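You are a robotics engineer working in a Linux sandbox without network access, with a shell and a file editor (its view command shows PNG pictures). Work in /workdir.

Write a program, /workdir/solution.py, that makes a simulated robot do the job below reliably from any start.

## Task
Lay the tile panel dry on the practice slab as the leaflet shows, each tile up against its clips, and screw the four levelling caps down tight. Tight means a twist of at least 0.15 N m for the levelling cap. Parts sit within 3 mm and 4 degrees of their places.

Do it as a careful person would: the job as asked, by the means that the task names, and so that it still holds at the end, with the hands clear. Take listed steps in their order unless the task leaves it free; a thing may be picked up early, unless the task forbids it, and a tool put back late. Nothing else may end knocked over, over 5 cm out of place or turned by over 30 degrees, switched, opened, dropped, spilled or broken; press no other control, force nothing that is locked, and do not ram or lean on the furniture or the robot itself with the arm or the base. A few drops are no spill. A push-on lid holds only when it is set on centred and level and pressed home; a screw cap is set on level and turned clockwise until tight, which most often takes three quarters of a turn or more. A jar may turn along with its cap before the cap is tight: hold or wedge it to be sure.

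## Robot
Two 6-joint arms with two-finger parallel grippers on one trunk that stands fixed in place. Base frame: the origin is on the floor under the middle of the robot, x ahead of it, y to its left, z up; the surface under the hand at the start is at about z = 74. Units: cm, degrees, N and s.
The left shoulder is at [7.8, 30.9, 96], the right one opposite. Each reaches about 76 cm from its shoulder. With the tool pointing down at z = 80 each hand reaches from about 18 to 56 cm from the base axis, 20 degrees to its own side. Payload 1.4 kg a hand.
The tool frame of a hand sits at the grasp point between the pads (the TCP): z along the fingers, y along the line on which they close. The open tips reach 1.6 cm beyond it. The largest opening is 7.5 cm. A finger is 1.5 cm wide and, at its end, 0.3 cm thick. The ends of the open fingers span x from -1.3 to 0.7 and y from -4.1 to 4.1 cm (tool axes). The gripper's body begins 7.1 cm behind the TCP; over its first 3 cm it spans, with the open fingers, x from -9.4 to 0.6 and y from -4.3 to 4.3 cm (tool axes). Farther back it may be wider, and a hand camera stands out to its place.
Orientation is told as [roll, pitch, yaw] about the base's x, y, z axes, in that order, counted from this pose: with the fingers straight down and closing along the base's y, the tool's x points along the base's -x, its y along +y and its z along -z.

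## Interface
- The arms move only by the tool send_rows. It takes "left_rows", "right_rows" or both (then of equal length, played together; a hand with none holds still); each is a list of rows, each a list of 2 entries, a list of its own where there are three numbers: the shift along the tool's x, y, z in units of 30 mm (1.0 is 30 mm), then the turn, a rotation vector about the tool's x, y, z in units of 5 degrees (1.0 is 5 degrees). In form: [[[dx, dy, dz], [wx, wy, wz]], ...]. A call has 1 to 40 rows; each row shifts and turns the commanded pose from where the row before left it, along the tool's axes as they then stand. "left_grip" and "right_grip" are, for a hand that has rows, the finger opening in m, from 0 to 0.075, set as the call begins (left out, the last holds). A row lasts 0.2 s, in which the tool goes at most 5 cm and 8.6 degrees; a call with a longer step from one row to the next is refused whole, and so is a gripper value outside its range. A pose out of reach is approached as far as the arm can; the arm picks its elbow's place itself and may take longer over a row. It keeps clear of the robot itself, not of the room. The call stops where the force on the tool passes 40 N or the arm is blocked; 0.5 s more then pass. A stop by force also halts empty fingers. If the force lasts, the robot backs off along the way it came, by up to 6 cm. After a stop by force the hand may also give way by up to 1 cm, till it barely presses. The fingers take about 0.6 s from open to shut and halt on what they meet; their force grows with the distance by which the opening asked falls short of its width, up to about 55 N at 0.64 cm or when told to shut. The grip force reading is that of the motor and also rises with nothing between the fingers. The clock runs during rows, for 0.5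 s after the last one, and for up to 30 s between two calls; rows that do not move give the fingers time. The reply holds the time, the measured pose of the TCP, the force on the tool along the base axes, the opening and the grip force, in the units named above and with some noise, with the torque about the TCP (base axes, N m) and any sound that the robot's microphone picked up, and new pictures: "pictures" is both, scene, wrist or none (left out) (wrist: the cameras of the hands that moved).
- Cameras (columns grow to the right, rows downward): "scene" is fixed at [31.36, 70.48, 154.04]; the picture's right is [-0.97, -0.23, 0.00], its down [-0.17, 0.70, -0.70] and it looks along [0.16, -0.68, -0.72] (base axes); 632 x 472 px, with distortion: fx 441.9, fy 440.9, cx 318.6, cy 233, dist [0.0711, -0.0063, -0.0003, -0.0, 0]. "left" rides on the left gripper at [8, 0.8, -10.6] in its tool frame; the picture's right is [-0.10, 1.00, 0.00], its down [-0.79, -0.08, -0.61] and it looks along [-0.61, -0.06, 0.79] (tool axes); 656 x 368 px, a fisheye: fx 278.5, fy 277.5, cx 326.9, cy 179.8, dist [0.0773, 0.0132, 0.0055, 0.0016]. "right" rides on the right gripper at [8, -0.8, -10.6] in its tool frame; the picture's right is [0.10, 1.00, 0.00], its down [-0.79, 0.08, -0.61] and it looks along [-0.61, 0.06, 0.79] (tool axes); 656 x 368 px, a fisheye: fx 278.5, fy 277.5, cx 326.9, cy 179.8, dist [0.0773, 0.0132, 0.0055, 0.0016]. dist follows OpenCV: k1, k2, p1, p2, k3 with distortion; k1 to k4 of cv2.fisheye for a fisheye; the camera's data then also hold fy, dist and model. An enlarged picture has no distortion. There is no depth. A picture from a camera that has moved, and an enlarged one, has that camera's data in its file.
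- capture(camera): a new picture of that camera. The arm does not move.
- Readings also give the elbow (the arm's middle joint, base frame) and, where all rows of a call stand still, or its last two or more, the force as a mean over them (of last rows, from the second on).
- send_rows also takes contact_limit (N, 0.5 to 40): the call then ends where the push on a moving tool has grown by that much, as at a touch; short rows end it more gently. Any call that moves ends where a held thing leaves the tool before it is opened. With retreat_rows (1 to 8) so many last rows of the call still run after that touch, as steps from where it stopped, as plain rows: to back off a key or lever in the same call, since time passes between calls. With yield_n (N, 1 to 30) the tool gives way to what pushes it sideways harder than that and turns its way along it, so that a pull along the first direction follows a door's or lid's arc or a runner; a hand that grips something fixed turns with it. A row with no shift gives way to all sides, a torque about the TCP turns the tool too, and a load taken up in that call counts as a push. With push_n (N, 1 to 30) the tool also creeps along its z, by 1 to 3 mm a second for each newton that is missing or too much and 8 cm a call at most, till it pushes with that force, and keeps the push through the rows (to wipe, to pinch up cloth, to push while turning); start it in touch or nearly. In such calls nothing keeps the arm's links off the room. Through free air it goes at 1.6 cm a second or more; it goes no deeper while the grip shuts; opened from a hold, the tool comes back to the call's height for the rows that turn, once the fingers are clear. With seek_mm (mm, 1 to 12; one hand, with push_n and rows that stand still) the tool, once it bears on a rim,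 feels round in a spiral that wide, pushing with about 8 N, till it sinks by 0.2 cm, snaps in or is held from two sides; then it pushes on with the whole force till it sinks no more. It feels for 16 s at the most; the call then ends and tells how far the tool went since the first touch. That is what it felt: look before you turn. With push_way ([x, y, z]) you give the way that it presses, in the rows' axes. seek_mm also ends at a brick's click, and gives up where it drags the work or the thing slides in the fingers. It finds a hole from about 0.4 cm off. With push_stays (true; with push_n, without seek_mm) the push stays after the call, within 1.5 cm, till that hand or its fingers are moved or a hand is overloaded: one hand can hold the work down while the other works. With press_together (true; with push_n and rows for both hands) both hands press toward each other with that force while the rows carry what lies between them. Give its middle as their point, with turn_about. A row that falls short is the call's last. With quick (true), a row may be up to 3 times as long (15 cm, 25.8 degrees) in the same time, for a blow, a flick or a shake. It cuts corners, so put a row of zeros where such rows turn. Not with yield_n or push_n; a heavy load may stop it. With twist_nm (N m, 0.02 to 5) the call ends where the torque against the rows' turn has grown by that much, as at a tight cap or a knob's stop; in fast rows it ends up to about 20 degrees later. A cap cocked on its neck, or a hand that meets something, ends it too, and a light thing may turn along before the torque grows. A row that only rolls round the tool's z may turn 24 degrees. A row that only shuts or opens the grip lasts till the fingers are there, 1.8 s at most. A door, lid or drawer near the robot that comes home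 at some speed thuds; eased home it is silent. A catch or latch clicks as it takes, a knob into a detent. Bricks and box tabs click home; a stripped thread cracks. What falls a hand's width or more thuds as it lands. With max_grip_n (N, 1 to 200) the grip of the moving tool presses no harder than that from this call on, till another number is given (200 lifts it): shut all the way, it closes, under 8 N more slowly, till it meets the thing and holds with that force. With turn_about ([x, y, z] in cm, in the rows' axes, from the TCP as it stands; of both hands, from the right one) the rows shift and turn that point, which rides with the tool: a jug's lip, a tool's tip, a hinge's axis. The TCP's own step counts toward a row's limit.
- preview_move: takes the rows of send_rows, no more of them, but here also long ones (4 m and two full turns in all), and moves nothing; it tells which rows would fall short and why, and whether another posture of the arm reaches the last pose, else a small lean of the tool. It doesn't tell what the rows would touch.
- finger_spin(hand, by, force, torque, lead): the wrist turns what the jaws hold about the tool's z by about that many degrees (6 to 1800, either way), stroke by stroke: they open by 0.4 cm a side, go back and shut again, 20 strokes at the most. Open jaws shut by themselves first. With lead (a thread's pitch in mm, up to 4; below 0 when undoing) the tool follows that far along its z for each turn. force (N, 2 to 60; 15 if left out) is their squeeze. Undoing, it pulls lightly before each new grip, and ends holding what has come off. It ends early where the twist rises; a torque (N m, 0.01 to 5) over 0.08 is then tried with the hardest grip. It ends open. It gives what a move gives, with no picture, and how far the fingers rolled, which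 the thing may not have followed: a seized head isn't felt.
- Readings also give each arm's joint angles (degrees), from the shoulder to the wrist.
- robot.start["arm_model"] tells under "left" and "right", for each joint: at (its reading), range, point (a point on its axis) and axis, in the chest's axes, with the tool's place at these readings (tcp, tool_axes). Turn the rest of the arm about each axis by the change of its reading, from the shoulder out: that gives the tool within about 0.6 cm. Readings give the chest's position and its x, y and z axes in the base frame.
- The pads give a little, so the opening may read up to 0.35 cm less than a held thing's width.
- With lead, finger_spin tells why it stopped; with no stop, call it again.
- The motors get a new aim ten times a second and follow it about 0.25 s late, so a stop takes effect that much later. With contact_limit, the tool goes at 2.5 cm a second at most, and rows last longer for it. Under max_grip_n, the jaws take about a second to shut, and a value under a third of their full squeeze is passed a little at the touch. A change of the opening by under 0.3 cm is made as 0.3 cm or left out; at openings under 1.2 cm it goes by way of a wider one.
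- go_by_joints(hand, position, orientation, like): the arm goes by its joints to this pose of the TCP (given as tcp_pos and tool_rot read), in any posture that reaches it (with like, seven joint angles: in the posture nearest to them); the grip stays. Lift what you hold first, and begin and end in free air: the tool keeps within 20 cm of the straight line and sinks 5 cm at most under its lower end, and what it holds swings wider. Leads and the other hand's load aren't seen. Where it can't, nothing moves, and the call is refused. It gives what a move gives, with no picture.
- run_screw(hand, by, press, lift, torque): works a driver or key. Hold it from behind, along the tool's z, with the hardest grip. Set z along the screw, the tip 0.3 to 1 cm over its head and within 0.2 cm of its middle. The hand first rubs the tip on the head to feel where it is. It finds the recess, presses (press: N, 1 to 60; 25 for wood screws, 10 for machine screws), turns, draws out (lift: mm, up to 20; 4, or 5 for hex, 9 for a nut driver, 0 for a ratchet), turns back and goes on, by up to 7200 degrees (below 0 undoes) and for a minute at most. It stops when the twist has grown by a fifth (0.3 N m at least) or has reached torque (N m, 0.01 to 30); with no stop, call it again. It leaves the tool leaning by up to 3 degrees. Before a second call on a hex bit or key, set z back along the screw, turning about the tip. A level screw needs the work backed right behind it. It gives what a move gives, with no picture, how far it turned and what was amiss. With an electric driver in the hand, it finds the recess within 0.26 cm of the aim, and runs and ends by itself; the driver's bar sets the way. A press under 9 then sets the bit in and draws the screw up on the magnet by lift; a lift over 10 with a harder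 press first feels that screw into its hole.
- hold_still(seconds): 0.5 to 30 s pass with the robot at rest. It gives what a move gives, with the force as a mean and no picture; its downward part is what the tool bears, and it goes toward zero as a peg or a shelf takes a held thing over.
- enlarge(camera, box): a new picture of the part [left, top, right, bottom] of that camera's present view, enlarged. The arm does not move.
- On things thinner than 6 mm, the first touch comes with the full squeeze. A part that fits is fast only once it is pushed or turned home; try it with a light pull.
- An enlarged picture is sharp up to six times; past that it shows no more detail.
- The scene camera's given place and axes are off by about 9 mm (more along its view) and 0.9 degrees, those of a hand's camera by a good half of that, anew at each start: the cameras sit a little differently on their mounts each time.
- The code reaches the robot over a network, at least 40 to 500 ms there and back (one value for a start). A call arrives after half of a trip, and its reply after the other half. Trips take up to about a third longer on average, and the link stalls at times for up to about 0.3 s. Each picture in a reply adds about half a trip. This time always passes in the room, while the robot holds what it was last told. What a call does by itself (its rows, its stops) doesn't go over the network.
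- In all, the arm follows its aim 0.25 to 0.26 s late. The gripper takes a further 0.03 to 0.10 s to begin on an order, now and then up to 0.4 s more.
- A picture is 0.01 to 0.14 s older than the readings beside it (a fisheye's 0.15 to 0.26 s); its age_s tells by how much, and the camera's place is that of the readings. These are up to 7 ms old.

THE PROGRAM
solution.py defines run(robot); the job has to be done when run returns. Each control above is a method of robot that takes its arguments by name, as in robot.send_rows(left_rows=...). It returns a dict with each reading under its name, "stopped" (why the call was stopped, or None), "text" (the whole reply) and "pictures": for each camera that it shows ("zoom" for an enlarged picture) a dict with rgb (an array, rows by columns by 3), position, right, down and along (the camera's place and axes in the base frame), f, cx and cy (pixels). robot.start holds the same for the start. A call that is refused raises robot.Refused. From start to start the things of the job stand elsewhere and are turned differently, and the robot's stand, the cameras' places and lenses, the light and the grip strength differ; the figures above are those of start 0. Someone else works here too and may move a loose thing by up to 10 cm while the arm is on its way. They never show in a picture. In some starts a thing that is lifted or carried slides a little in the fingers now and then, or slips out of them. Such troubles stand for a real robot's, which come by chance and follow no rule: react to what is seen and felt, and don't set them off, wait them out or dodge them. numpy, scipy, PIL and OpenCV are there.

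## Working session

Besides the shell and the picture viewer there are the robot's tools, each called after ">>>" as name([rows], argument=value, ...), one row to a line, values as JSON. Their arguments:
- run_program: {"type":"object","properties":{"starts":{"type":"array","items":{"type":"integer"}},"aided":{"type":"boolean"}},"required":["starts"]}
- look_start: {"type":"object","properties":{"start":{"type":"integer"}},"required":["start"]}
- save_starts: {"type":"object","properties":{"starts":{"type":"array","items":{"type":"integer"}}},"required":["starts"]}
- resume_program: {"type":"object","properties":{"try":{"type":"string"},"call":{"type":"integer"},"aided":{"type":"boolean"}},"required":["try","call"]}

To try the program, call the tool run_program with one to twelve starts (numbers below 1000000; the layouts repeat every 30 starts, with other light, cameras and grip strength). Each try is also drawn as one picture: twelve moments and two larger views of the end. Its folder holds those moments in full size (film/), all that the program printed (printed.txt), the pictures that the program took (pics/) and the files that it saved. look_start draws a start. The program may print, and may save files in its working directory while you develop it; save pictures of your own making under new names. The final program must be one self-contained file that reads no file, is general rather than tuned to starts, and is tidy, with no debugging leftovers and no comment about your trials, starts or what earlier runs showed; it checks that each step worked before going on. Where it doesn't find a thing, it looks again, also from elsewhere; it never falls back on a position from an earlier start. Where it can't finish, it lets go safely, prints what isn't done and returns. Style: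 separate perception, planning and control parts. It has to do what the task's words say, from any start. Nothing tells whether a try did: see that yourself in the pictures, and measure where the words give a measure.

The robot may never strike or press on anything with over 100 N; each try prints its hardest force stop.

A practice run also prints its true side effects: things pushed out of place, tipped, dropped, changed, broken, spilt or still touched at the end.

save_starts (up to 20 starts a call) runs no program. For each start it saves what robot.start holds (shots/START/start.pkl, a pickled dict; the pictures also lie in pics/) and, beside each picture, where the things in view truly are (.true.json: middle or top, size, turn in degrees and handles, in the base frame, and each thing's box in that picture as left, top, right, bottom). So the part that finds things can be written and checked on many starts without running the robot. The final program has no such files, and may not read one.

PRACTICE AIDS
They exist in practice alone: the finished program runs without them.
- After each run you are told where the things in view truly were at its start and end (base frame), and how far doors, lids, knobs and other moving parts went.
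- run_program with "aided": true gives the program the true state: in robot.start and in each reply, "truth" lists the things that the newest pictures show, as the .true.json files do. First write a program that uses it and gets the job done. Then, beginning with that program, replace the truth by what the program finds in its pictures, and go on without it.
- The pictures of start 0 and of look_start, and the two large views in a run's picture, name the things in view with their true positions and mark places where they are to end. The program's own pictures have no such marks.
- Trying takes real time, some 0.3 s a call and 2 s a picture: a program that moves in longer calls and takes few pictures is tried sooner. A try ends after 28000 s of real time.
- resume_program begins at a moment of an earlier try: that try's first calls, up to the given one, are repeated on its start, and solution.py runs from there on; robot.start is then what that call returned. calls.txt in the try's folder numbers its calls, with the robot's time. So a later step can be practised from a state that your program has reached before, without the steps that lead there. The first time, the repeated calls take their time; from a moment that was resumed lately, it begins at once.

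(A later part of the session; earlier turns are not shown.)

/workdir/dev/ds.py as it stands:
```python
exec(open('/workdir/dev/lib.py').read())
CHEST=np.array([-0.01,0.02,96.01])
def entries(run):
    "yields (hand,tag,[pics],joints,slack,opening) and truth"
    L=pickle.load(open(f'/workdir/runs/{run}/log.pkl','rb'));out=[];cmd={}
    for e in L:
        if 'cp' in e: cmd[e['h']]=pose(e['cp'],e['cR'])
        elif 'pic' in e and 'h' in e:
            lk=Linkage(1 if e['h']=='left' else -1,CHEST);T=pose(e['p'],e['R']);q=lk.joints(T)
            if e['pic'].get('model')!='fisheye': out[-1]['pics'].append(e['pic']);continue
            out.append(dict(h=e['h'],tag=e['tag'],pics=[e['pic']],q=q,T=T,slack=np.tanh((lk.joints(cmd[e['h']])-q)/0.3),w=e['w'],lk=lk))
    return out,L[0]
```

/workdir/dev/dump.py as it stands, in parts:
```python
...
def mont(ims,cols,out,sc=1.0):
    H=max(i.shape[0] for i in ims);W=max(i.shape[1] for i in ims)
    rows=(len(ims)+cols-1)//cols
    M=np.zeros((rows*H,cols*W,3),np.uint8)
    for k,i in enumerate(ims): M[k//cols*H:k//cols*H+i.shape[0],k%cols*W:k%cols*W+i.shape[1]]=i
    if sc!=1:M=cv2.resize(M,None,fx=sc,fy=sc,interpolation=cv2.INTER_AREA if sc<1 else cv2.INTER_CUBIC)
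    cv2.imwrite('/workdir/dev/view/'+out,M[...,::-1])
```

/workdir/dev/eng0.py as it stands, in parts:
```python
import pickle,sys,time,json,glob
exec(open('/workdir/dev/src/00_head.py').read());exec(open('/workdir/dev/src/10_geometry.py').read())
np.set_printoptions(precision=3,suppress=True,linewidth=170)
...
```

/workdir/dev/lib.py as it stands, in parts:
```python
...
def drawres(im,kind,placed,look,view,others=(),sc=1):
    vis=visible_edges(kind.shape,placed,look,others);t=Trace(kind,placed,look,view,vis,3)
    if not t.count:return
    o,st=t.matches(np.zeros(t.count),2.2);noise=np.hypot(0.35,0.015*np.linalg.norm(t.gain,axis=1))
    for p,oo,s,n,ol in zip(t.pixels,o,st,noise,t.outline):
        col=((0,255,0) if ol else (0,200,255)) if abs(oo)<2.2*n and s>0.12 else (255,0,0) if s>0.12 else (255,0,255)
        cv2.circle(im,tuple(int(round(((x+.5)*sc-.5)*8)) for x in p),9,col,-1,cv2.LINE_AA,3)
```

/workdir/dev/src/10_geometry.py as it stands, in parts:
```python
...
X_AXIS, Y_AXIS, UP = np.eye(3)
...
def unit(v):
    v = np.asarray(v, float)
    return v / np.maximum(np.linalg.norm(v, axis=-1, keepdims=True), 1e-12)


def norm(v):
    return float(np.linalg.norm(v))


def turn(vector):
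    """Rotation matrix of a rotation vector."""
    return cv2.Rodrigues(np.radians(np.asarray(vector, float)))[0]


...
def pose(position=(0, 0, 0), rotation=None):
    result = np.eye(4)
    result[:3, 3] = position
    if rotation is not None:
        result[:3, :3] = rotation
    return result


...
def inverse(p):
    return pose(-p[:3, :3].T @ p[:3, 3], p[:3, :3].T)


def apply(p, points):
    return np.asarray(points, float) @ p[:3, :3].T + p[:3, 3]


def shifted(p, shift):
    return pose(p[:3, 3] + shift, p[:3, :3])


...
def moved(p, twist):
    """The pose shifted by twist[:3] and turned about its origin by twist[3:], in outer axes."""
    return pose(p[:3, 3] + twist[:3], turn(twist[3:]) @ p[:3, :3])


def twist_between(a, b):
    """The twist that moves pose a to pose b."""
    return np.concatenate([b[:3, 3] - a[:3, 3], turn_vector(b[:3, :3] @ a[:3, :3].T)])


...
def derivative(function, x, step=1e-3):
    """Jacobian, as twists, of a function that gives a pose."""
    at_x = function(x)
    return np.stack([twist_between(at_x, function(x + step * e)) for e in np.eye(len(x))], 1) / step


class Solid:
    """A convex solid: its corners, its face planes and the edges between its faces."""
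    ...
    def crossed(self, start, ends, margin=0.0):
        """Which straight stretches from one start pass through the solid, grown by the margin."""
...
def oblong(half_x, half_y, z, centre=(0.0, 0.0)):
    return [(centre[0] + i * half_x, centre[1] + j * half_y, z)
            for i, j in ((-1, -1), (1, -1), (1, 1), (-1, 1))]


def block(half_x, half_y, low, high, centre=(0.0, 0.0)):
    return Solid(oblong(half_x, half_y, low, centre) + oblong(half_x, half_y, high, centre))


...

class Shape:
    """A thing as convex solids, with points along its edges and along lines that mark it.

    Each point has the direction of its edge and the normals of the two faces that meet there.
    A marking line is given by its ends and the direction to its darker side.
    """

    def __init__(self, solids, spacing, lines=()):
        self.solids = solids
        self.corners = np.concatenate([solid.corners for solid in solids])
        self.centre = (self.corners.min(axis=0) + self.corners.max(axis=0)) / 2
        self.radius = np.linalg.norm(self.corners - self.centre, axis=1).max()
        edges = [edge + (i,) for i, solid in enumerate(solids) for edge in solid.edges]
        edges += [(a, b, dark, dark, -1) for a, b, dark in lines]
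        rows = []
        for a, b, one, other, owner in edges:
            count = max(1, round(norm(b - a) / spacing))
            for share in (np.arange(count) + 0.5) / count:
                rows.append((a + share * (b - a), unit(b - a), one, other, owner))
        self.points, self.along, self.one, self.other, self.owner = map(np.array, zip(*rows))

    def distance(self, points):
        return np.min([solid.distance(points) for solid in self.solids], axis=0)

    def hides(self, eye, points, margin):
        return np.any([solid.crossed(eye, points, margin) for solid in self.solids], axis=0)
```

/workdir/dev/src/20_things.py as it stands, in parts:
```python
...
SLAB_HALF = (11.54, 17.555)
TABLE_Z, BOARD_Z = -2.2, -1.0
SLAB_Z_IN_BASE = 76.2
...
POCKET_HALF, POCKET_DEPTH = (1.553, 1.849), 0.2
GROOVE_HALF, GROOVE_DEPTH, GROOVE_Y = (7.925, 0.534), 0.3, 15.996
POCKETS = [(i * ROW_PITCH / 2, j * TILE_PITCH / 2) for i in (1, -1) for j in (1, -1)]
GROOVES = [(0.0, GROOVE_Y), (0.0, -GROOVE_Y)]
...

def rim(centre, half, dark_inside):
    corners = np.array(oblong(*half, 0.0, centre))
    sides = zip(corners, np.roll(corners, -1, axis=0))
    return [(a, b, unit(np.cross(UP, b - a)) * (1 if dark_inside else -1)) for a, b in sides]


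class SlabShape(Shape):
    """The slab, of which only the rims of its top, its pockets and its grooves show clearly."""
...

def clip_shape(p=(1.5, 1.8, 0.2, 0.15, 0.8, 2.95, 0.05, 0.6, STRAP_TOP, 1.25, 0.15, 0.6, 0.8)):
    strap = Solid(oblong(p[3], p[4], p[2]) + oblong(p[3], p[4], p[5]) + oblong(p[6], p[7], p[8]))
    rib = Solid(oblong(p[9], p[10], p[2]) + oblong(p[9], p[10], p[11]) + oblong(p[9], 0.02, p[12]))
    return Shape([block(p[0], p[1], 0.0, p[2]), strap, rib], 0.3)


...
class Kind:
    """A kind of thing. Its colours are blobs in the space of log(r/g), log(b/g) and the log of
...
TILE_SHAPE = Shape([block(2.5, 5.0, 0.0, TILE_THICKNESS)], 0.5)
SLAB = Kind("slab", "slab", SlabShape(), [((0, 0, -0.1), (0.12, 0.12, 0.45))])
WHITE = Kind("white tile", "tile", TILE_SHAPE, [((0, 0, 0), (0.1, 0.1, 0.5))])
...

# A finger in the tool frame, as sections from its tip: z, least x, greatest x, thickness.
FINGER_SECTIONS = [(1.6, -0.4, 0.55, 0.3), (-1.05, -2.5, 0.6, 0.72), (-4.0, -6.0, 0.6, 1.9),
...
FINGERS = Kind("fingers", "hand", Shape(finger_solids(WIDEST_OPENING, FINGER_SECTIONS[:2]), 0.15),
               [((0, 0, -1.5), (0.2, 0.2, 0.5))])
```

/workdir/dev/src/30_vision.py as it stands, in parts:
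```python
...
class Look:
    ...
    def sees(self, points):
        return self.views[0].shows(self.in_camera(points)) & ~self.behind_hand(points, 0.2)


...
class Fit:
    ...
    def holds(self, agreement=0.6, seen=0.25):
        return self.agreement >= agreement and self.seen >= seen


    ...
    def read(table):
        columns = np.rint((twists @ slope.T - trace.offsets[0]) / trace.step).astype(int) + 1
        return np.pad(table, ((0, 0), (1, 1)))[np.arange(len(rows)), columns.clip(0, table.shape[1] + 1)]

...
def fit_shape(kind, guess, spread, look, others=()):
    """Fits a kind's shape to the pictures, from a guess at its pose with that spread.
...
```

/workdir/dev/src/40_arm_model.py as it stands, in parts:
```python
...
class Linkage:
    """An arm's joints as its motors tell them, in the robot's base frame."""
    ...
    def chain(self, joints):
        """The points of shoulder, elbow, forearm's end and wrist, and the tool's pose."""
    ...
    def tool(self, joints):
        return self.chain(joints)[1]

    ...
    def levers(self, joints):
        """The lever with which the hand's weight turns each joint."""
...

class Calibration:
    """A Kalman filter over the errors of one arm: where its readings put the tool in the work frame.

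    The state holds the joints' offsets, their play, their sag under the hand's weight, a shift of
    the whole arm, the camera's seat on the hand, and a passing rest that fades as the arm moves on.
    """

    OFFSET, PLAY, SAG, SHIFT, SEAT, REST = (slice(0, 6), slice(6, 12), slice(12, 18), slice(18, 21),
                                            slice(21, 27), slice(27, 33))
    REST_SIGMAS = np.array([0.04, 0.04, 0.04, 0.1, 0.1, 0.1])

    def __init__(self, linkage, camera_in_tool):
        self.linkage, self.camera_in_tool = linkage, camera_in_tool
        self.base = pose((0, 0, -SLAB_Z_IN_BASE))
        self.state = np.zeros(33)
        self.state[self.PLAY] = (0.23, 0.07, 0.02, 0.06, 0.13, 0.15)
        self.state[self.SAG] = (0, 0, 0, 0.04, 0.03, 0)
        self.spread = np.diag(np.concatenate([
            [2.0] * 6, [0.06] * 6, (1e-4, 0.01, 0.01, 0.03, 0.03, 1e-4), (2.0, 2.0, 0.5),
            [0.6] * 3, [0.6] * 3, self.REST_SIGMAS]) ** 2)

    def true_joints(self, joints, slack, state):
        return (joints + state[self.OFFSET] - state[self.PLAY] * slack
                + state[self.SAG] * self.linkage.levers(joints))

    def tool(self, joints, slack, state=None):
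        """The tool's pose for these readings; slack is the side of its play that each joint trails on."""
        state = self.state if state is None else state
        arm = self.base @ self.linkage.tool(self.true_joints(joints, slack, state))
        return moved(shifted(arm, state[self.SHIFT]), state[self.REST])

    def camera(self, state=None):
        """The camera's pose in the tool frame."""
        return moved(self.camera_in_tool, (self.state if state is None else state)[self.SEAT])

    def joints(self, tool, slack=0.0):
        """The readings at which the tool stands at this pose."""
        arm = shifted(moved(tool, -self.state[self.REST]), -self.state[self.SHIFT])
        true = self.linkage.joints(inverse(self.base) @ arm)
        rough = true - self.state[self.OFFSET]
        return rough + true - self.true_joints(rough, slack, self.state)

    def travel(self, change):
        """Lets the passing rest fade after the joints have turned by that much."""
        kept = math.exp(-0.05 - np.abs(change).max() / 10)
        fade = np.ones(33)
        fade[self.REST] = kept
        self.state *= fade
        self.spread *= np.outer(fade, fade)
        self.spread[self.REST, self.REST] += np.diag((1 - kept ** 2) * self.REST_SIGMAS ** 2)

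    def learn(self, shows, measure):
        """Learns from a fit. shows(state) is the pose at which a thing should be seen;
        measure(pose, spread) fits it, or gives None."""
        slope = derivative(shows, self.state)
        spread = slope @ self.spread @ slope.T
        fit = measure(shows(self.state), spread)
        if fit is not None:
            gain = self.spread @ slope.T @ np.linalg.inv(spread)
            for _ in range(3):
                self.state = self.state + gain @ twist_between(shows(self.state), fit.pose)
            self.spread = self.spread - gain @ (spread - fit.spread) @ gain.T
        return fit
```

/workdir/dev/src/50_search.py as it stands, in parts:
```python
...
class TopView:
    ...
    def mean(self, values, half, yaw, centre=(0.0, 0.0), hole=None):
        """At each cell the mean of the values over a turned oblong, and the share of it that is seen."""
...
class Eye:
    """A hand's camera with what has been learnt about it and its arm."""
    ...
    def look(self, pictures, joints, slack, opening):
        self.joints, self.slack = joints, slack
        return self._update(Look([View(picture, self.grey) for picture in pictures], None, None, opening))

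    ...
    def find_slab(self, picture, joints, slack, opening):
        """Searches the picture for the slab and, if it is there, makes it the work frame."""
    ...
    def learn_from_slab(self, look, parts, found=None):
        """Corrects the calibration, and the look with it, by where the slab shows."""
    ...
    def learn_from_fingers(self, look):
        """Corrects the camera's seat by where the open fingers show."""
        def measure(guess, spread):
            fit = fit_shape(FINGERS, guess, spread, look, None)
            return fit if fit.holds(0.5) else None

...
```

View /workdir/dev/view/a.png

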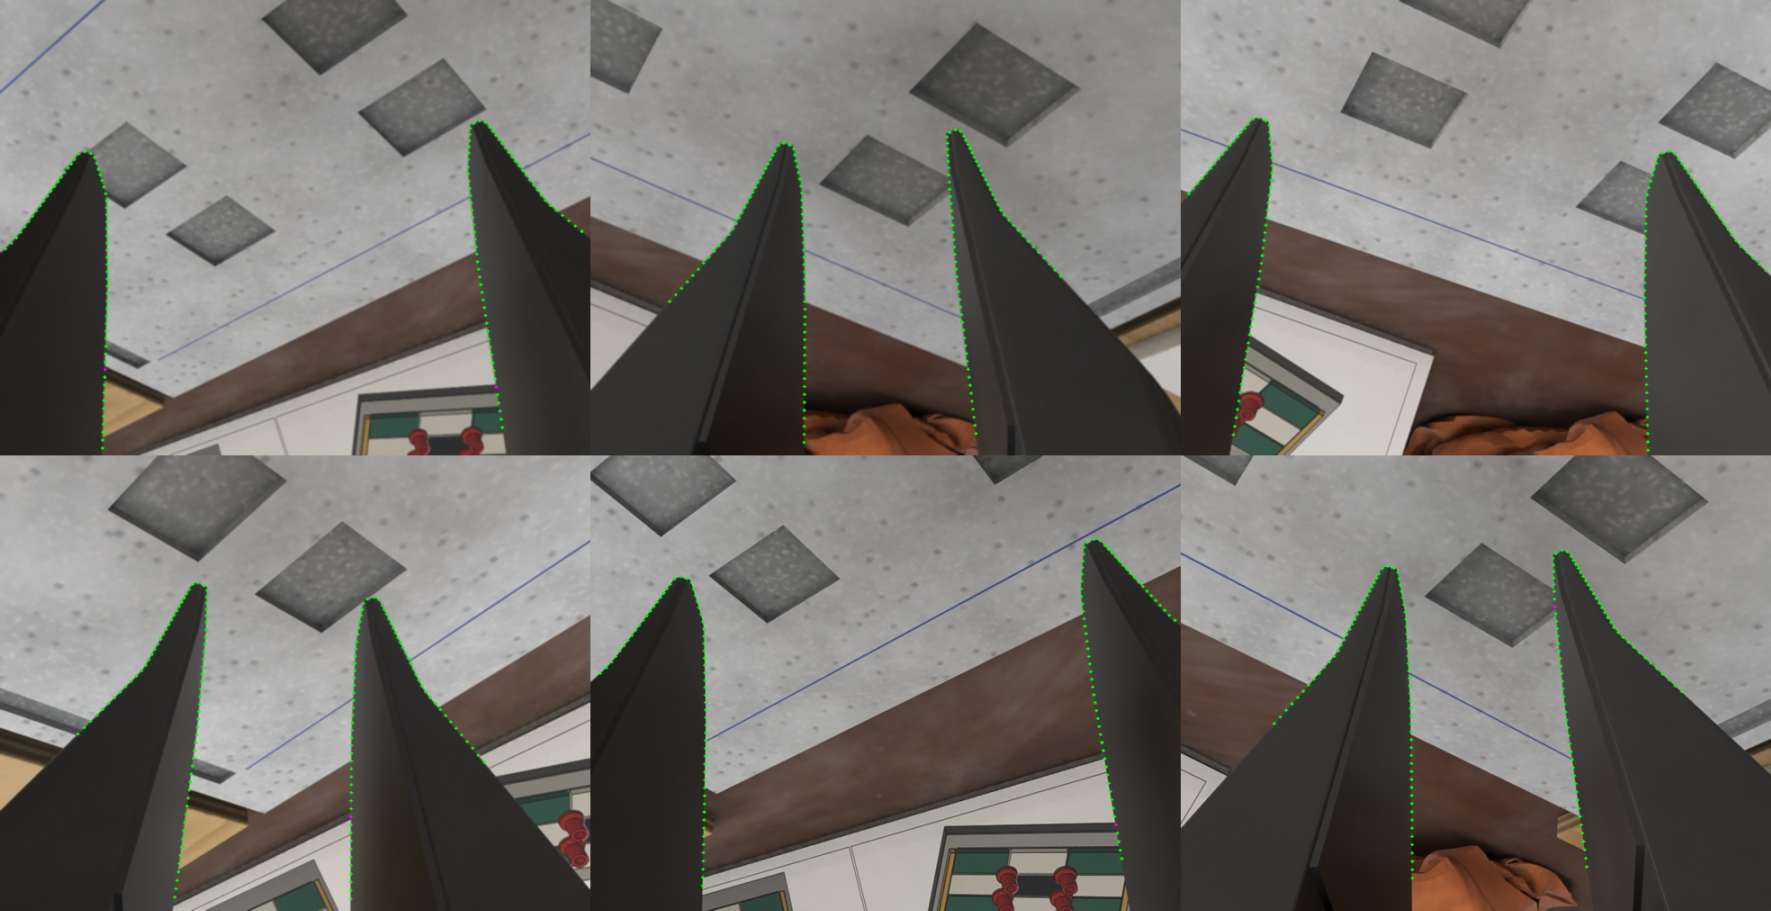

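```bash
cd /workdir/dev; cat > t6.py <<'E'
exec(open('/workdir/dev/ds.py').read())
D=pickle.load(open('cal2.pkl','rb'));fp,FG=pickle.load(open('fing.pkl','rb'));FG={(s,h):T for s,h,T in FG}
Xs=[];gauge=[];R=[];GS=[]
for (s,h),(obs,base,cam,grey) in D.items():
    if len(obs)<8:continue
    c=Calibration(obs[0]['lk'],cam);c.base=base;x0=c.state.copy();P0=c.spread[:27,:27]*1.5;x=x0.copy()
    for it in range(4):
        A=np.linalg.inv(P0);b=A@(x0-x)[:27];rr=[]
        for o in obs:
            f=lambda st:c.tool(o['q'],o['slack'],st)@c.camera(st)@o['T_cs']
            J=derivative(f,x);r=twist_between(f(x),np.eye(4));Jr=J[:,27:]
            W=np.linalg.inv(o['spread']+Jr@np.diag(c.REST_SIGMAS**2)@Jr.T);J=J[:,:27];A+=J.T@W@J;b+=J.T@W@r
            rr.append((np.diag(c.REST_SIGMAS**2)@Jr.T@W@r,r@W@r))
        x[:27]+=np.linalg.solve(A,b)
    Xs.append(x);R.append([a for a,b in rr]);C=np.linalg.inv(A)
    g=twist_between(np.eye(4),c.camera(x)@inverse(cam)@FG[s,h]);gauge.append(g);GS.append(np.sqrt(np.diag(C))[21:27])
    print(s,h,'chi',np.array([b for a,b in rr]).round(0),'gauge',g)
Xs=np.array(Xs);print(Xs.mean(0)[:27].round(3));print(Xs.std(0)[:27].round(3));print('gauge',np.mean(gauge,0),np.std(gauge,0),np.mean(GS,0));print(np.concatenate(R).std(0))
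E
python3 t6.py
```

```text
0 left chi [ 5. 19. 13.  4.  0. 14.  6. 13.  5.  7.] gauge [-0.05  0.04 -0.27  0.08 -0.02  0.45]
0 right chi [13. 29. 20.  4.  4.  4. 15. 18.  8.] gauge [ 0.06  0.11 -0.34 -0.25 -0.16  0.34]
1 left chi [22. 26. 22.  5.  3. 11. 15. 26.  2.] gauge [ 0.03  0.04 -0.16  0.17 -0.23  0.01]
1 right chi [3. 4. 8. 7. 2. 1. 2. 9. 4.] gauge [-0.01  0.12 -0.3  -0.07 -0.24  0.06]
2 left chi [12. 11.  4. 10.  7.  4. 11.  9.  2.  5.] gauge [ 0.06  0.01 -0.06 -0.07 -0.12 -0.09]
2 right chi [ 5. 11. 11.  2.  2.  6.  7. 15.  2.] gauge [ 0.01  0.02 -0.16 -0.04 -0.13 -0.52]
3 left chi [10. 18. 16.  2.  5.  9.  6. 16.  4.  6.] gauge [ 0.09  0.   -0.15  0.15 -0.13 -0.24]
3 right chi [12. 26. 31. 10.  8.  6. 12. 31.  7.] gauge [-0.02  0.03 -0.88 -0.15 -0.36 -0.06]
4 left chi [20. 27. 17.  6.  5. 10. 24. 28.  1.] gauge [ 0.02 -0.01 -0.33  0.16 -0.03 -0.06]
4 right chi [12. 30. 29.  6.  6.  9. 21. 29.  8.] gauge [ 0.07  0.05 -0.19 -0.19 -0.13 -0.24]
5 left chi [10.  9.  9.  2.  1.  2.  4. 24.  2.] gauge [ 0.05  0.1  -0.23  0.13  0.02  0.53]
5 right chi [ 6. 12. 13.  5.  4.  3.  8. 15. 14.] gauge [ 0.01  0.2  -0.2  -0.16 -0.2   0.5 ]
6 left chi [ 1. 10.  4.  3.  0.  3.  1.  8.  4.  2.] gauge [-0.06 -0.02 -0.19  0.04 -0.13  0.01]
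7 left chi [ 8. 11.  7.  1.  2.  3.  4. 12.  1.  2.] gauge [-0.01  0.1  -0.32  0.14 -0.1   1.03]
7 right chi [25. 10. 13. 13.  5.  4. 11. 14. 16.] gauge [ 0.02  0.15 -0.52 -0.12 -0.22  0.38]
8 left chi [ 7.  6.  6.  9.  2.  8.  3.  6.  9. 11.] gauge [-0.03  0.02 -0.25  0.02 -0.13 -0.27]
8 right chi [12. 14. 18.  3.  2.  7. 10. 22.  5.] gauge [ 0.02  0.03 -0.35 -0.12 -0.21 -0.03]
9 left chi [11. 12. 18. 25.  8.  6. 26. 19. 18. 40.] gauge [ 0.02  0.04 -0.07  0.14 -0.17 -0.42]
9 right chi [26. 31. 38.  5.  6. 17. 27. 25. 15.] gauge [ 0.04  0.14 -0.1  -0.13 -0.34 -0.12]
10 left chi [ 7. 22. 18.  6.  7.  9. 14. 11.  6. 31.] gauge [ 0.05 -0.    0.12  0.01 -0.05 -0.69]
10 right chi [13. 17. 26. 19.  9. 11. 13. 26.  4.] gauge [-0.    0.23 -0.52 -0.17 -0.19  0.05]
11 left chi [16. 19. 20.  4.  1.  9. 13. 19.  3.] gauge [ 0.05  0.09 -0.33  0.06 -0.25  0.27]
11 right chi [ 8.  9.  4.  5.  2.  2. 15.  5.  3.] gauge [ 0.01  0.1  -0.01 -0.11 -0.19  0.26]
[-0.24 -0.29 -0.08 -0.23  0.41 -0.38  0.23  0.05 -0.02  0.07  0.1   0.13  0.    0.01  0.    0.05  0.07  0.   -0.65  0.03 -0.56 -0.    0.09 -0.16 -0.04 -0.16  0.01]
[2.57 0.33 0.65 2.07 1.26 2.42 0.02 0.04 0.05 0.05 0.06 0.06 0.   0.01 0.01 0.02 0.03 0.   1.98 1.89 0.27 0.39 0.27 0.54 0.35 0.24 0.21]
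gauge [ 0.02  0.07 -0.25 -0.02 -0.16  0.05] [0.04 0.07 0.2  0.13 0.09 0.38] [0.04 0.15 0.18 0.08 0.08 0.69]
[0.04 0.04 0.05 0.19 0.08 0.08]
```

```bash
cd /workdir/dev; cat > t7.py <<'E'
exec(open('/workdir/dev/ds.py').read())
D=pickle.load(open('cal2.pkl','rb'));fp,FG=pickle.load(open('fing.pkl','rb'));FG={(s,h):T for s,h,T in FG}
data=[]
for (s,h),(obs,base,cam,grey) in D.items():
    if len(obs)<8:continue
    c=Calibration(obs[0]['lk'],cam);c.base=base;x0=c.state.copy();P0=c.spread[:27,:27];x=x0.copy()
    for it in range(3):
        A=np.linalg.inv(P0);b=A@(x0-x)[:27];rows=[]
        for o in obs:
            f=lambda st:c.tool(o['q'],o['slack'],st)@c.camera(st)@o['T_cs']
            J=derivative(f,x);r=twist_between(f(x),np.eye(4));Jr=J[:,27:]
            W=np.linalg.inv(o['spread']+Jr@np.diag(c.REST_SIGMAS**2)@Jr.T);A+=J[:,:27].T@W@J[:,:27];b+=J[:,:27].T@W@r
            rows.append(dict(o,J=J,r=r+J[:,:27]@(x-x0)[:27],tool=c.tool(o['q'],o['slack'],x),base=base))
        x[:27]+=np.linalg.solve(A,b)
    data.append((s,h,rows,P0))
pickle.dump([(s,h,[{k:v for k,v in o.items() if k!='lk'} for o in rows],P0) for s,h,rows,P0 in data],open('lin.pkl','wb'))
E
python3 t7.py; cat > t8.py <<'E'
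exec(open('/workdir/dev/ds.py').read())
data=pickle.load(open('lin.pkl','rb'))
def rotcol(o,axis,point):
    axis=o['base'][:3,:3]@axis;point=apply(o['base'],point);return np.r_[np.radians(np.cross(axis,-point)),axis]
def feats(o,h):
    lk=Linkage(1 if h=='left' else -1,CHEST);P,T=lk.chain(o['q']);sw=turn(UP*-lk.side*o['q'][0]);F={};q=o['q'];lev=lk.levers(q)
    F['tiltx']=rotcol(o,X_AXIS*lk.side,lk.shoulder);F['tilty']=rotcol(o,Y_AXIS,lk.shoulder)
    F['armroll']=rotcol(o,sw[:,0]*lk.side,lk.shoulder);F['fore']=rotcol(o,unit(P[2]-P[1])*lk.side,P[2]);F['upper']=rotcol(o,unit(P[1]-P[0])*lk.side,P[1])
    F['wr']=rotcol(o,unit(P[3]-P[2])*lk.side,P[3]);F['j6mis']=rotcol(o,np.cross(T[:3,2],sw[:,1]),P[3])
    for j in range(6):
        F[f'scale{j}']=o['J'][:,j]*(q[j]-[20,50,60,60,90,0][j])/57.3
        F[f'sin2_{j}']=np.stack([o['J'][:,j]*np.sin(np.radians(2*q[j])),o['J'][:,j]*np.cos(np.radians(2*q[j]))],1)
    F['L1']=np.r_[unit(P[1]-P[0]),0,0,0];F['L2']=np.r_[unit(P[2]-P[1]),0,0,0];F['L3']=np.r_[unit(P[3]-P[2]),0,0,0];F['lat']=np.r_[sw[:,1]*lk.side,0,0,0];F['rad']=np.r_[sw[:,0],0,0,0]
    F['sgn5']=o['J'][:,4]*np.tanh(lev[4]/0.5);F['sgn4']=o['J'][:,3]*np.tanh(lev[3]/0.5)
    g=T[:3,:3].T@UP;F['sag6']=o['J'][:,5]*g[1];F['camsagy']=o['J'][:,25]*g[0];F['camsagx']=o['J'][:,24]*g[1]
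    return {k:np.reshape(v,(6,-1)) for k,v in F.items()}
from scipy.linalg import block_diag
FE=[[feats(o,h) for o in rows] for s,h,rows,P0 in data]
def evid(extra,rest=(.04,.04,.04,.1,.1,.1),jn=np.zeros(6),show=False):
    tot=0;ms=[]
    for (s,h,rows,P0),fe in zip(data,FE):
        J=np.concatenate([o['J'][:,:27] for o in rows]);r=np.concatenate([o['r'] for o in rows])
        S=J@P0@J.T+block_diag(*[o['spread']+o['J'][:,27:]@np.diag(np.square(rest))@o['J'][:,27:].T+o['J'][:,:6]@np.diag(np.square(jn))@o['J'][:,:6].T for o in rows])
        K={k:np.concatenate([f[k] for f in fe]) for k in extra}
        for k,sg in extra.items():S+=K[k]@K[k].T*sg**2
        a=np.linalg.solve(S,r);tot+=r@a+np.linalg.slogdet(S)[1];ms.append([ (K[k].T@a*sg**2)[0] for k,sg in extra.items()])
    if show:print(dict(zip(extra,zip(np.mean(ms,0).round(2).tolist(),np.std(ms,0).round(2).tolist()))))
    return tot/2
if __name__=='__main__':
  ex={}
  for step in range(6):
    e0=evid(ex);sc=sorted((evid({**ex,k:sg})-e0,k,sg) for k in FE[0][0] if k not in ex for sg in(.15,.5))
    print([(round(a),k,sg) for a,k,sg in sc[:5]]);ex[sc[0][1]]=sc[0][2]
  evid(ex,show=True)
E
python3 t8.py
```

```text
[(-714, 'tilty', 0.5), (-476, 'tilty', 0.15), (-192, 'tiltx', 0.5), (-181, 'sgn5', 0.5), (-172, 'tiltx', 0.15)]
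[(-43, 'rad', 0.15), (-42, 'rad', 0.5), (-42, 'L1', 0.15), (-31, 'sin2_2', 0.15), (-30, 'scale2', 0.5)]
[(-18, 'tiltx', 0.15), (-10, 'scale2', 0.15), (-8, 'L1', 0.15), (-8, 'sin2_2', 0.15), (-4, 'tiltx', 0.5)]
[(-9, 'scale2', 0.15), (-8, 'L1', 0.15), (-7, 'sin2_2', 0.15), (-3, 'scale2', 0.5), (-1, 'scale4', 0.5)]
[(-1, 'scale4', 0.5), (-1, 'sin2_4', 0.15), (-1, 'armroll', 0.15), (0, 'scale4', 0.15), (0, 'L1', 0.15)]
[(0, 'L1', 0.15), (0, 'j6mis', 0.15), (0, 'sag6', 0.15), (0, 'armroll', 0.15), (0, 'camsagx', 0.15)]
{'tilty': (-0.85, 0.3), 'rad': (-0.07, 0.1), 'tiltx': (0.03, 0.12), 'scale2': (-0.07, 0.06), 'scale4': (-0.15, 0.27), 'L1': (-0.05, 0.07)}
```

```bash
cd /workdir/dev; python3 - <<'E'
s=open('t8.py').read()
s=s.replace("    F['sgn5']","    w=P[3]+7*T[:3,2];F['tyx']=F['tilty']*(w[0]-45)/10;F['txy']=F['tiltx']*(w[1]*lk.side-15)/10;F['basez']=np.r_[0,0,1,0,0,0.]\n    F['sgn5']")
s=s[:s.index("if __name__")]+'''
from scipy.optimize import minimize
ex={'tilty':1.0,'basez':1.0}
for step in range(4):
    e0=evid(ex);sc=sorted((evid({**ex,k:sg})-e0,k,sg) for k in FE[0][0] if k not in ex for sg in(.1,.3))
    print([(round(a),k,sg) for a,k,sg in sc[:6]]);ex[sc[0][1]]=sc[0][2]
evid(ex,show=True)
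ex={'tilty':1.0,'tiltx':.2,'rad':.15}
r=minimize(lambda v:evid(ex,np.exp(v[[0,0,0,1,1,1]]),np.exp(v[2:])),np.log([.03,.05]+[.03]*6),method='L-BFGS-B',options=dict(maxiter=15));print(np.exp(r.x).round(3).tolist(),r.fun-evid(ex))
# posterior means
out=[]
rest=np.exp(r.x[[0,0,0,1,1,1]]);jn=np.exp(r.x[2:])
for (s,h,rows,P0),fe in zip(data,FE):
    J=np.concatenate([np.c_[o['J'][:,:27],f['tilty'],f['tiltx'],f['rad']] for o,f in zip(rows,fe)]);rr=np.concatenate([o['r'] for o in rows]);P=block_diag(P0,1,.04,.03)
    N=block_diag(*[o['spread']+o['J'][:,27:]@np.diag(np.square(rest))@o['J'][:,27:].T+o['J'][:,:6]@np.diag(np.square(jn))@o['J'][:,:6].T for o in rows])
    out.append(P@J.T@np.linalg.solve(J@P@J.T+N,rr))
out=np.array(out);print(out.mean(0).round(3).tolist());print(out.std(0).round(3).tolist());print(out[:,27])
fp,FG=pickle.load(open('fing.pkl','rb'));FG={(s,h):T for s,h,T in FG};D=pickle.load(open('cal2.pkl','rb'))
g=np.array([twist_between(np.eye(4),moved(D[s,h][2],x[21:27])@inverse(D[s,h][2])@FG[s,h]) for (s,h,_,_),x in zip(data,out)]);print(g.mean(0),g.std(0))
'''
open('t8.py','w').write(s)
E
python3 t8.py
```

```text
[(-42, 'rad', 0.3), (-34, 'L1', 0.1), (-31, 'scale2', 0.3), (-30, 'L1', 0.3), (-29, 'rad', 0.1), (-27, 'sin2_2', 0.1)]
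[(-14, 'tiltx', 0.1), (-10, 'tiltx', 0.3), (-8, 'txy', 0.1), (-6, 'sin2_2', 0.1), (-5, 'scale2', 0.3), (-5, 'scale2', 0.1)]
[(-5, 'sin2_2', 0.1), (-5, 'txy', 0.1), (-4, 'scale2', 0.3), (-4, 'scale2', 0.1), (-2, 'L1', 0.1), (-2, 'sin2_4', 0.3)]
[(-5, 'txy', 0.1), (-1, 'scale4', 0.3), (-1, 'sin2_4', 0.3), (-1, 'armroll', 0.1), (-1, 'sin2_4', 0.1), (0, 'scale4', 0.1)]
{'tilty': (-0.66, 0.34), 'basez': (-0.37, 0.21), 'rad': (-0.14, 0.17), 'tiltx': (0.04, 0.08), 'sin2_2': (0.04, 0.03), 'txy': (-0.06, 0.05)}
[0.013, 0.033, 0.079, 0.008, 0.006, 0.071, 0.023, 0.036] -98.29999785609243
[-0.201, 0.787, -0.339, -0.412, 0.156, -0.29, -0.012, -0.007, -0.018, -0.013, 0.028, -0.018, 0.0, 0.004, -0.001, 0.005, -0.015, 0.0, -0.753, 0.018, -0.389, -0.066, 0.067, -0.057, -0.037, 0.027, 0.017, -0.902, 0.047, -0.123]
[2.56, 0.41, 0.511, 2.034, 1.339, 2.416, 0.019, 0.023, 0.019, 0.034, 0.028, 0.055, 0.0, 0.003, 0.004, 0.014, 0.017, 0.0, 1.988, 1.888, 0.17, 0.381, 0.274, 0.505, 0.362, 0.242, 0.198, 0.312, 0.148, 0.165]
[-0.68 -1.29 -1.17 -0.41 -0.64 -0.76 -0.87 -1.3  -1.19 -1.31 -0.79 -0.88 -0.33 -0.69 -0.67 -0.58 -0.93 -1.54 -1.19 -1.03 -0.95 -1.05 -0.51]
[-0.01  0.05 -0.12 -0.02  0.03  0.06] [0.04 0.05 0.12 0.05 0.08 0.38]
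```

```bash
cd /workdir/dev; python3 - <<'E'
import pickle,cv2,numpy as np,glob,os
L=pickle.load(open('../runs/007_start0/log.pkl','rb'))
P=[e['pic']['rgb'] for e in L if 'pic' in e]
F=sorted(glob.glob('../runs/007_start0/pics/*.png'));print([os.path.basename(f) for f in F[:10]])
for f,p in list(zip(F[3:],P))[:4]:print(f,(cv2.imread(f)[...,::-1]==p).all())
E
head -8 ../runs/007_start0/calls.txt; cat ../runs/007_start0/printed.txt | tail -5 | cut -c1-300
python3 - <<'E'
p='/workdir/dev/src/40_arm_model.py';s=open(p).read()
a=s.index('class Calibration');b=s.index('    def learn(')
s=s[:a]+'''class Calibration:
    """A Kalman filter over the errors of one arm: where its readings put the tool in the work frame.

    The state holds the joints' offsets, their play, their sag under the hand's weight, the shift
    and lean of the whole arm, the camera's seat on the hand, and a passing rest in the joints and
    in the tool's position that fades as the arm moves on.
    """

    OFFSET, PLAY, SAG, MOUNT, SEAT = (slice(i, i + 6) for i in range(0, 30, 6))
    REST, JOINT_REST, TOOL_REST = slice(30, 39), slice(30, 36), slice(36, 39)
    REST_SIGMAS = np.array([0.09, 0.02, 0.02, 0.08, 0.04, 0.05, 0.025, 0.025, 0.025])

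    def __init__(self, linkage, camera_in_tool):
        self.linkage, self.camera_in_tool = linkage, camera_in_tool
        self.base = pose((0, 0, -SLAB_Z_IN_BASE))
        self.state = np.zeros(39)
        self.state[self.OFFSET] = (0, 0.8, -0.3, 0, 0, 0)
        self.state[self.PLAY] = (0.22, 0.06, 0.02, 0.05, 0.15, 0.13)
        self.state[self.SAG] = (0, 0.004, 0, 0.045, 0.02, 0)
        self.state[self.MOUNT] = (0, 0, -0.4, 0, -0.9, 0)
        self.spread = np.diag(np.concatenate([
            (2.6, 1.0, 1.0, 2.2, 2.0, 2.5), [0.04] * 6, (1e-4, 0.008, 0.008, 0.02, 0.03, 1e-4),
            (2.5, 2.5, 0.5, 0.3, 0.5, 1e-4), [0.6] * 3, [0.45] * 3, self.REST_SIGMAS]) ** 2)

    def _true_joints(self, joints, slack, state):
        return (joints + state[self.OFFSET] + state[self.JOINT_REST] - state[self.PLAY] * slack
                + state[self.SAG] * self.linkage.levers(joints))

    def _mount(self, state):
        shoulder = pose(self.linkage.shoulder)
        return shifted(self.base @ moved(shoulder, state[self.MOUNT]) @ inverse(shoulder), state[self.TOOL_REST])

    def tool(self, joints, slack, state=None):
        """The tool's pose for these readings; slack tells, from -1 to 1, which way each joint trails."""
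        state = self.state if state is None else state
        return self._mount(state) @ self.linkage.tool(self._true_joints(joints, slack, state))

    def camera(self, state=None):
        """The camera's pose in the tool frame."""
        return moved(self.camera_in_tool, (self.state if state is None else state)[self.SEAT])

    def joints(self, tool):
        """The readings at which the tool stands at this pose, with each joint amid its play."""
        true = self.linkage.joints(inverse(self._mount(self.state)) @ tool)
        rough = true - self.state[self.OFFSET]
        return rough + true - self._true_joints(rough, 0.0, self.state)

    @property
    def play(self):
        return np.maximum(self.state[self.PLAY], 0.01)

    def travel(self, change):
        """Lets the passing rest fade after the joints have turned by that much."""
        fade = np.ones(39)
        fade[self.JOINT_REST] = np.exp(-0.05 - np.abs(change) / 1.5)
        fade[self.TOOL_REST] = math.exp(-0.02 - np.abs(change).max() / 20)
        self.state *= fade
        self.spread *= np.outer(fade, fade)
        self.spread[self.REST, self.REST] += np.diag((1 - fade[self.REST] ** 2) * self.REST_SIGMAS ** 2)

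'''+s[b:]
open(p,'w').write(s)

p='/workdir/dev/src/10_geometry.py';s=open(p).read()
a=s.index('class Shape')
s=s[:a]+'''class Shape:
    """A thing as convex solids, with points along the edges by which pictures show it.

    Each point has the direction of its edge and the normals of the two faces that meet there.
    Where lines are given, each by its ends and its outward direction, they stand for the edges.
    """

    def __init__(self, solids, spacing, lines=()):
        self.solids = solids
        self.corners = np.concatenate([solid.corners for solid in solids])
        self.centre = (self.corners.min(axis=0) + self.corners.max(axis=0)) / 2
        self.radius = np.linalg.norm(self.corners - self.centre, axis=1).max()
        edges = ([(a, b, outward, outward, -1) for a, b, outward in lines]
                 or [edge + (i,) for i, solid in enumerate(solids) for edge in solid.edges])
        rows = []
        for a, b, one, other, owner in edges:
            count = max(1, round(norm(b - a) / spacing))
            for share in (np.arange(count) + 0.5) / count:
                rows.append((a + share * (b - a), unit(b - a), one, other, owner))
        self.points, self.along, self.one, self.other, self.owner = map(np.array, zip(*rows))

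    def distance(self, points):
        return np.min([solid.distance(points) for solid in self.solids], axis=0)

    def hides(self, eye, points, margin):
        return np.any([solid.crossed(eye, points, margin) for solid in self.solids], axis=0)
'''
open(p,'w').write(s)

p='/workdir/dev/src/20_things.py';s=open(p).read()
a=s.index('def rim(');b=s.index('def clip_shape')
s=s[:a]+'''def rim(centre, half, around_hollow):
    """The four lines round an oblong on the slab's top, each with the direction off that top."""
    corners = np.array(oblong(*half, 0.0, centre))
    sides = zip(corners, np.roll(corners, -1, axis=0))
    return [(a, b, unit(np.cross(UP, b - a)) * (1 if around_hollow else -1)) for a, b in sides]


def slab_shape():
    lines = rim((0.0, 0.0), SLAB_HALF, False)
    lines += [line for centre in POCKETS for line in rim(centre, POCKET_HALF, True)]
    lines += [line for centre in GROOVES for line in rim(centre, GROOVE_HALF, True)]
    return Shape([block(*SLAB_HALF, TABLE_Z, 0.0)], 0.5, lines)


'''+s[b:]
s=s.replace('SlabShape()','slab_shape()')
a=s.index('# A finger in the tool')
s=s[:a]+'''# A finger in the tool frame, with y counted outward from its pad. Its sections, from the tip on,
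# are z, least x, greatest x and thickness; its outline is the one that the hand's camera sees.
FINGER_SECTIONS = [(1.4, -0.6, 0.6, 0.28), (-1.4, -3.1, 0.6, 0.76), (-4.0, -6.0, 0.6, 1.9),
                   (-4.7, -9.4, 0.6, 2.2), (-6.6, -9.4, 0.6, 2.5)]
FINGER_OUTLINE = [(-3.98, 0.148, -2.53), (-1.86, 0.004, -0.15), (-0.557, 0.0, 1.297), (-0.228, 0.003, 1.336),
                  (0.488, 0.006, 1.342), (0.598, 0.234, 1.339), (0.567, 0.311, 1.155), (0.581, 0.759, -1.403),
                  (0.603, 1.46, -3.12)]
WIDEST_OPENING = 7.5


@functools.lru_cache(maxsize=64)
def hand_shape(opening):
    """The gripper with its fingers that far open, in the tool frame."""
    def corners(side, z, least, greatest, thickness):
        return [(x, side * (opening / 2 + y), z) for x in (least, greatest) for y in (0, thickness)]

    fingers = [Solid(corners(side, *a) + corners(side, *b))
               for side in (1, -1) for a, b in zip(FINGER_SECTIONS, FINGER_SECTIONS[1:])]
    return Shape(fingers + [block(5.1, 4.3, -10.1, -6.1, (-4.4, 0.0))], 0.4)


def open_fingers(opening):
    lines = []
    for side in (1, -1):
        points = (np.array(FINGER_OUTLINE) + Y_AXIS * opening / 2) * (1, side, 1)
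        outward = [-side * Y_AXIS] * 4 + [UP] + [side * Y_AXIS] * 3
        lines += zip(points, points[1:], outward)
    shape = Shape([block(2.0, opening / 2, -3.0, 1.4)], 0.15, lines)
    return Kind("fingers", "hand", shape, [((0, 0, -1.5), (0.2, 0.2, 0.5))])
'''
open(p,'w').write(s)
p='/workdir/dev/src/50_search.py';s=open(p).read()
s=s.replace('''            fit = fit_shape(FINGERS, guess, spread, look, None)
            return fit if fit.holds(0.5) else None''','''            fingers = open_fingers(look.opening)
            fits = [fit_shape(fingers, shifted(guess, look.eye[:3, 2] * depth), spread, look, None)
                    for depth in (0.0, -1.0, 1.0)]
            fit = max(fits, key=lambda fit: fit.agreement)
            return fit if fit.holds(0.85) else None''')
open(p,'w').write(s)
E
cat > t2.py <<'E'
exec(open('/workdir/dev/ds.py').read())
def calibrated(run,h,show=False):
    E,S=entries(run);es=[e for e in E if e['h']==h];e=es[0];eye=Eye(e['lk'],e['pics'][0],e['T'])
    ok=eye.find_slab(e['pics'][0],e['q'],e['slack'],e['w']);o=[]
    for i,e in enumerate(es):
        eye.calibration.travel(e['q']-eye.joints);look=eye.look(e['pics'],e['q'],e['slack'],e['w']);look.tag=e['tag']
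        if i==1:
            ok=eye.learn_from_fingers(look)
            if show:print('F%.2f'%eye.last.agreement if ok else 'F-',end=' ')
        e0=look.tool.copy();ok=eye.learn_from_slab(look,());d=twist_between(e0,look.tool);o.append(look)
        if show:print('%.2f/%.2f'%(eye.last.agreement,norm(d[:3])) if ok else '-',end=' ')
    if show:print()
    return eye,o,S
if __name__=='__main__':
  for s in range(12):
    for h in('left','right'):calibrated(f'007_start{s}',h,True)
E
python3 t2.py
```

```text
['000_left.png', '000_right.png', '000_scene.png', '003_left.png', '006_left.png', '007_zoom.png', '009_left.png', '012_left.png', '013_zoom.png', '015_left.png']
../runs/007_start0/pics/003_left.png True
../runs/007_start0/pics/006_left.png True
../runs/007_start0/pics/007_zoom.png True
../runs/007_start0/pics/009_left.png True
1 1.6 s send_rows
2 4.1 s send_rows
3 4.2 s capture
4 6.2 s send_rows
5 6.2 s capture
6 6.3 s enlarge
7 8.7 s send_rows
8 8.8 s capture
1.00/0.00 F0.99 0.99/1.11 0.99/0.06 0.98/0.06 0.98/0.10 1.00/0.17 1.00/0.18 1.00/0.09 1.00/0.05 0.99/0.10 
0.99/0.00 F0.99 - 0.99/1.75 1.00/0.20 1.00/0.11 1.00/0.33 0.98/0.12 0.99/0.10 1.00/0.08 - 
0.99/0.00 F1.00 0.81/0.38 1.00/0.03 0.90/0.15 0.99/0.04 0.97/0.19 1.00/0.10 1.00/0.05 0.98/0.06 0.98/0.08 
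0.97/0.01 F0.99 0.90/0.24 0.99/0.11 1.00/0.09 0.99/0.05 1.00/0.20 0.93/0.06 1.00/0.13 0.98/0.11 0.93/0.05 
0.99/0.01 F0.98 0.80/0.18 1.00/0.09 0.89/0.14 1.00/0.07 0.95/0.14 0.99/0.16 1.00/0.07 0.98/0.15 0.99/0.07 
0.99/0.00 F0.99 0.73/1.16 0.98/0.35 1.00/0.19 1.00/0.07 0.99/0.09 1.00/0.08 1.00/0.11 1.00/0.06 0.92/0.06 
1.00/0.00 F1.00 1.00/0.16 1.00/0.13 0.96/0.08 0.98/0.08 1.00/0.13 1.00/0.12 1.00/0.06 0.99/0.06 1.00/0.03 
0.89/0.00 F0.99 0.89/0.31 0.87/0.06 0.97/0.12 0.97/0.06 0.93/0.17 0.78/0.06 0.91/0.10 0.95/0.09 0.69/0.06 
0.97/0.01 F0.98 0.90/0.55 1.00/0.01 0.91/0.05 0.97/0.09 1.00/0.13 1.00/0.09 1.00/0.08 1.00/0.05 1.00/0.04 
1.00/0.01 F0.98 0.94/0.35 0.97/0.14 1.00/0.11 1.00/0.04 0.99/0.05 0.92/0.05 0.99/0.04 1.00/0.10 0.93/0.08 
1.00/0.01 F0.98 1.00/0.44 1.00/0.22 0.92/0.26 0.99/0.06 1.00/0.36 1.00/0.16 1.00/0.17 1.00/0.03 0.99/0.09 
0.96/0.00 F1.00 0.95/0.14 0.98/0.10 0.95/0.11 1.00/0.06 1.00/0.17 0.99/0.11 0.98/0.16 1.00/0.17 - 
0.98/0.00 F0.99 0.73/0.36 1.00/0.09 0.96/0.12 1.00/0.03 1.00/0.05 0.99/0.02 1.00/0.12 1.00/0.10 1.00/0.05 
1.00/0.01 F1.00 0.75/0.33 1.00/0.19 0.83/0.61 1.00/0.20 - - - 0.85/0.31 - 
1.00/0.00 F1.00 0.93/0.18 0.96/0.02 0.98/0.14 0.96/0.07 0.99/0.20 1.00/0.11 1.00/0.08 1.00/0.04 0.84/0.07 
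0.98/0.00 F0.98 0.82/0.65 0.96/0.26 1.00/0.08 0.99/0.08 0.99/0.20 0.91/0.13 0.98/0.13 1.00/0.16 - 
1.00/0.01 F0.96 0.81/0.57 0.99/0.18 0.95/0.15 0.98/0.11 1.00/0.16 1.00/0.17 1.00/0.06 1.00/0.13 0.85/0.10 
0.96/0.00 F0.99 0.91/0.46 0.92/0.10 0.84/0.13 1.00/0.04 0.98/0.31 0.86/0.09 0.97/0.16 0.98/0.06 - 
0.97/0.01 F1.00 0.80/0.20 0.97/0.06 0.93/0.15 0.97/0.06 0.98/0.17 0.98/0.11 1.00/0.03 1.00/0.13 1.00/0.11 
0.96/0.00 F1.00 0.90/0.49 0.89/0.28 1.00/0.09 1.00/0.09 0.89/0.03 0.75/0.06 0.89/0.11 0.97/0.12 - 
0.99/0.00 F1.00 0.94/0.75 1.00/0.08 0.95/0.12 0.96/0.05 0.97/0.12 0.98/0.08 1.00/0.00 0.97/0.08 0.99/0.12 
0.95/0.00 F0.99 0.88/0.87 0.90/0.26 0.97/0.08 0.98/0.08 0.93/0.30 0.82/0.10 0.91/0.18 0.95/0.17 0.70/0.07 
1.00/0.00 F1.00 1.00/0.24 1.00/0.10 0.93/0.10 0.98/0.06 1.00/0.17 1.00/0.06 1.00/0.07 1.00/0.01 1.00/0.01 
0.93/0.00 F0.99 0.89/0.96 0.89/0.15 1.00/0.05 0.98/0.08 0.95/0.16 0.78/0.01 0.96/0.05 0.96/0.02 0.81/0.17 
```

```bash
cd /workdir/dev; cat > t3.py <<'E'
__name__='x';exec(open('/workdir/dev/t2.py').read())
ims=[]
for s,h,i in((6,'left',1),(2,'right',1),(3,'right',3)):
    eye,L,S=calibrated(f'007_start{s}',h);l=L[i];v=l.views[1]
    im=img(v);drawres(im,SLAB,np.eye(4),l,v);ims.append(im[:450])
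for s,h,i in((3,'right',6),(3,'right',9),(9,'right',6)):
    eye,L,S=calibrated(f'007_start{s}',h);l=L[i];v=l.views[0]
    im=img(v,3);drawres(im,SLAB,np.eye(4),l,v,sc=3);ims.append(im[:656,-656:])
mont(ims,3,'a.png',0.95)
E
python3 t3.py
```

```text
(no output)
```

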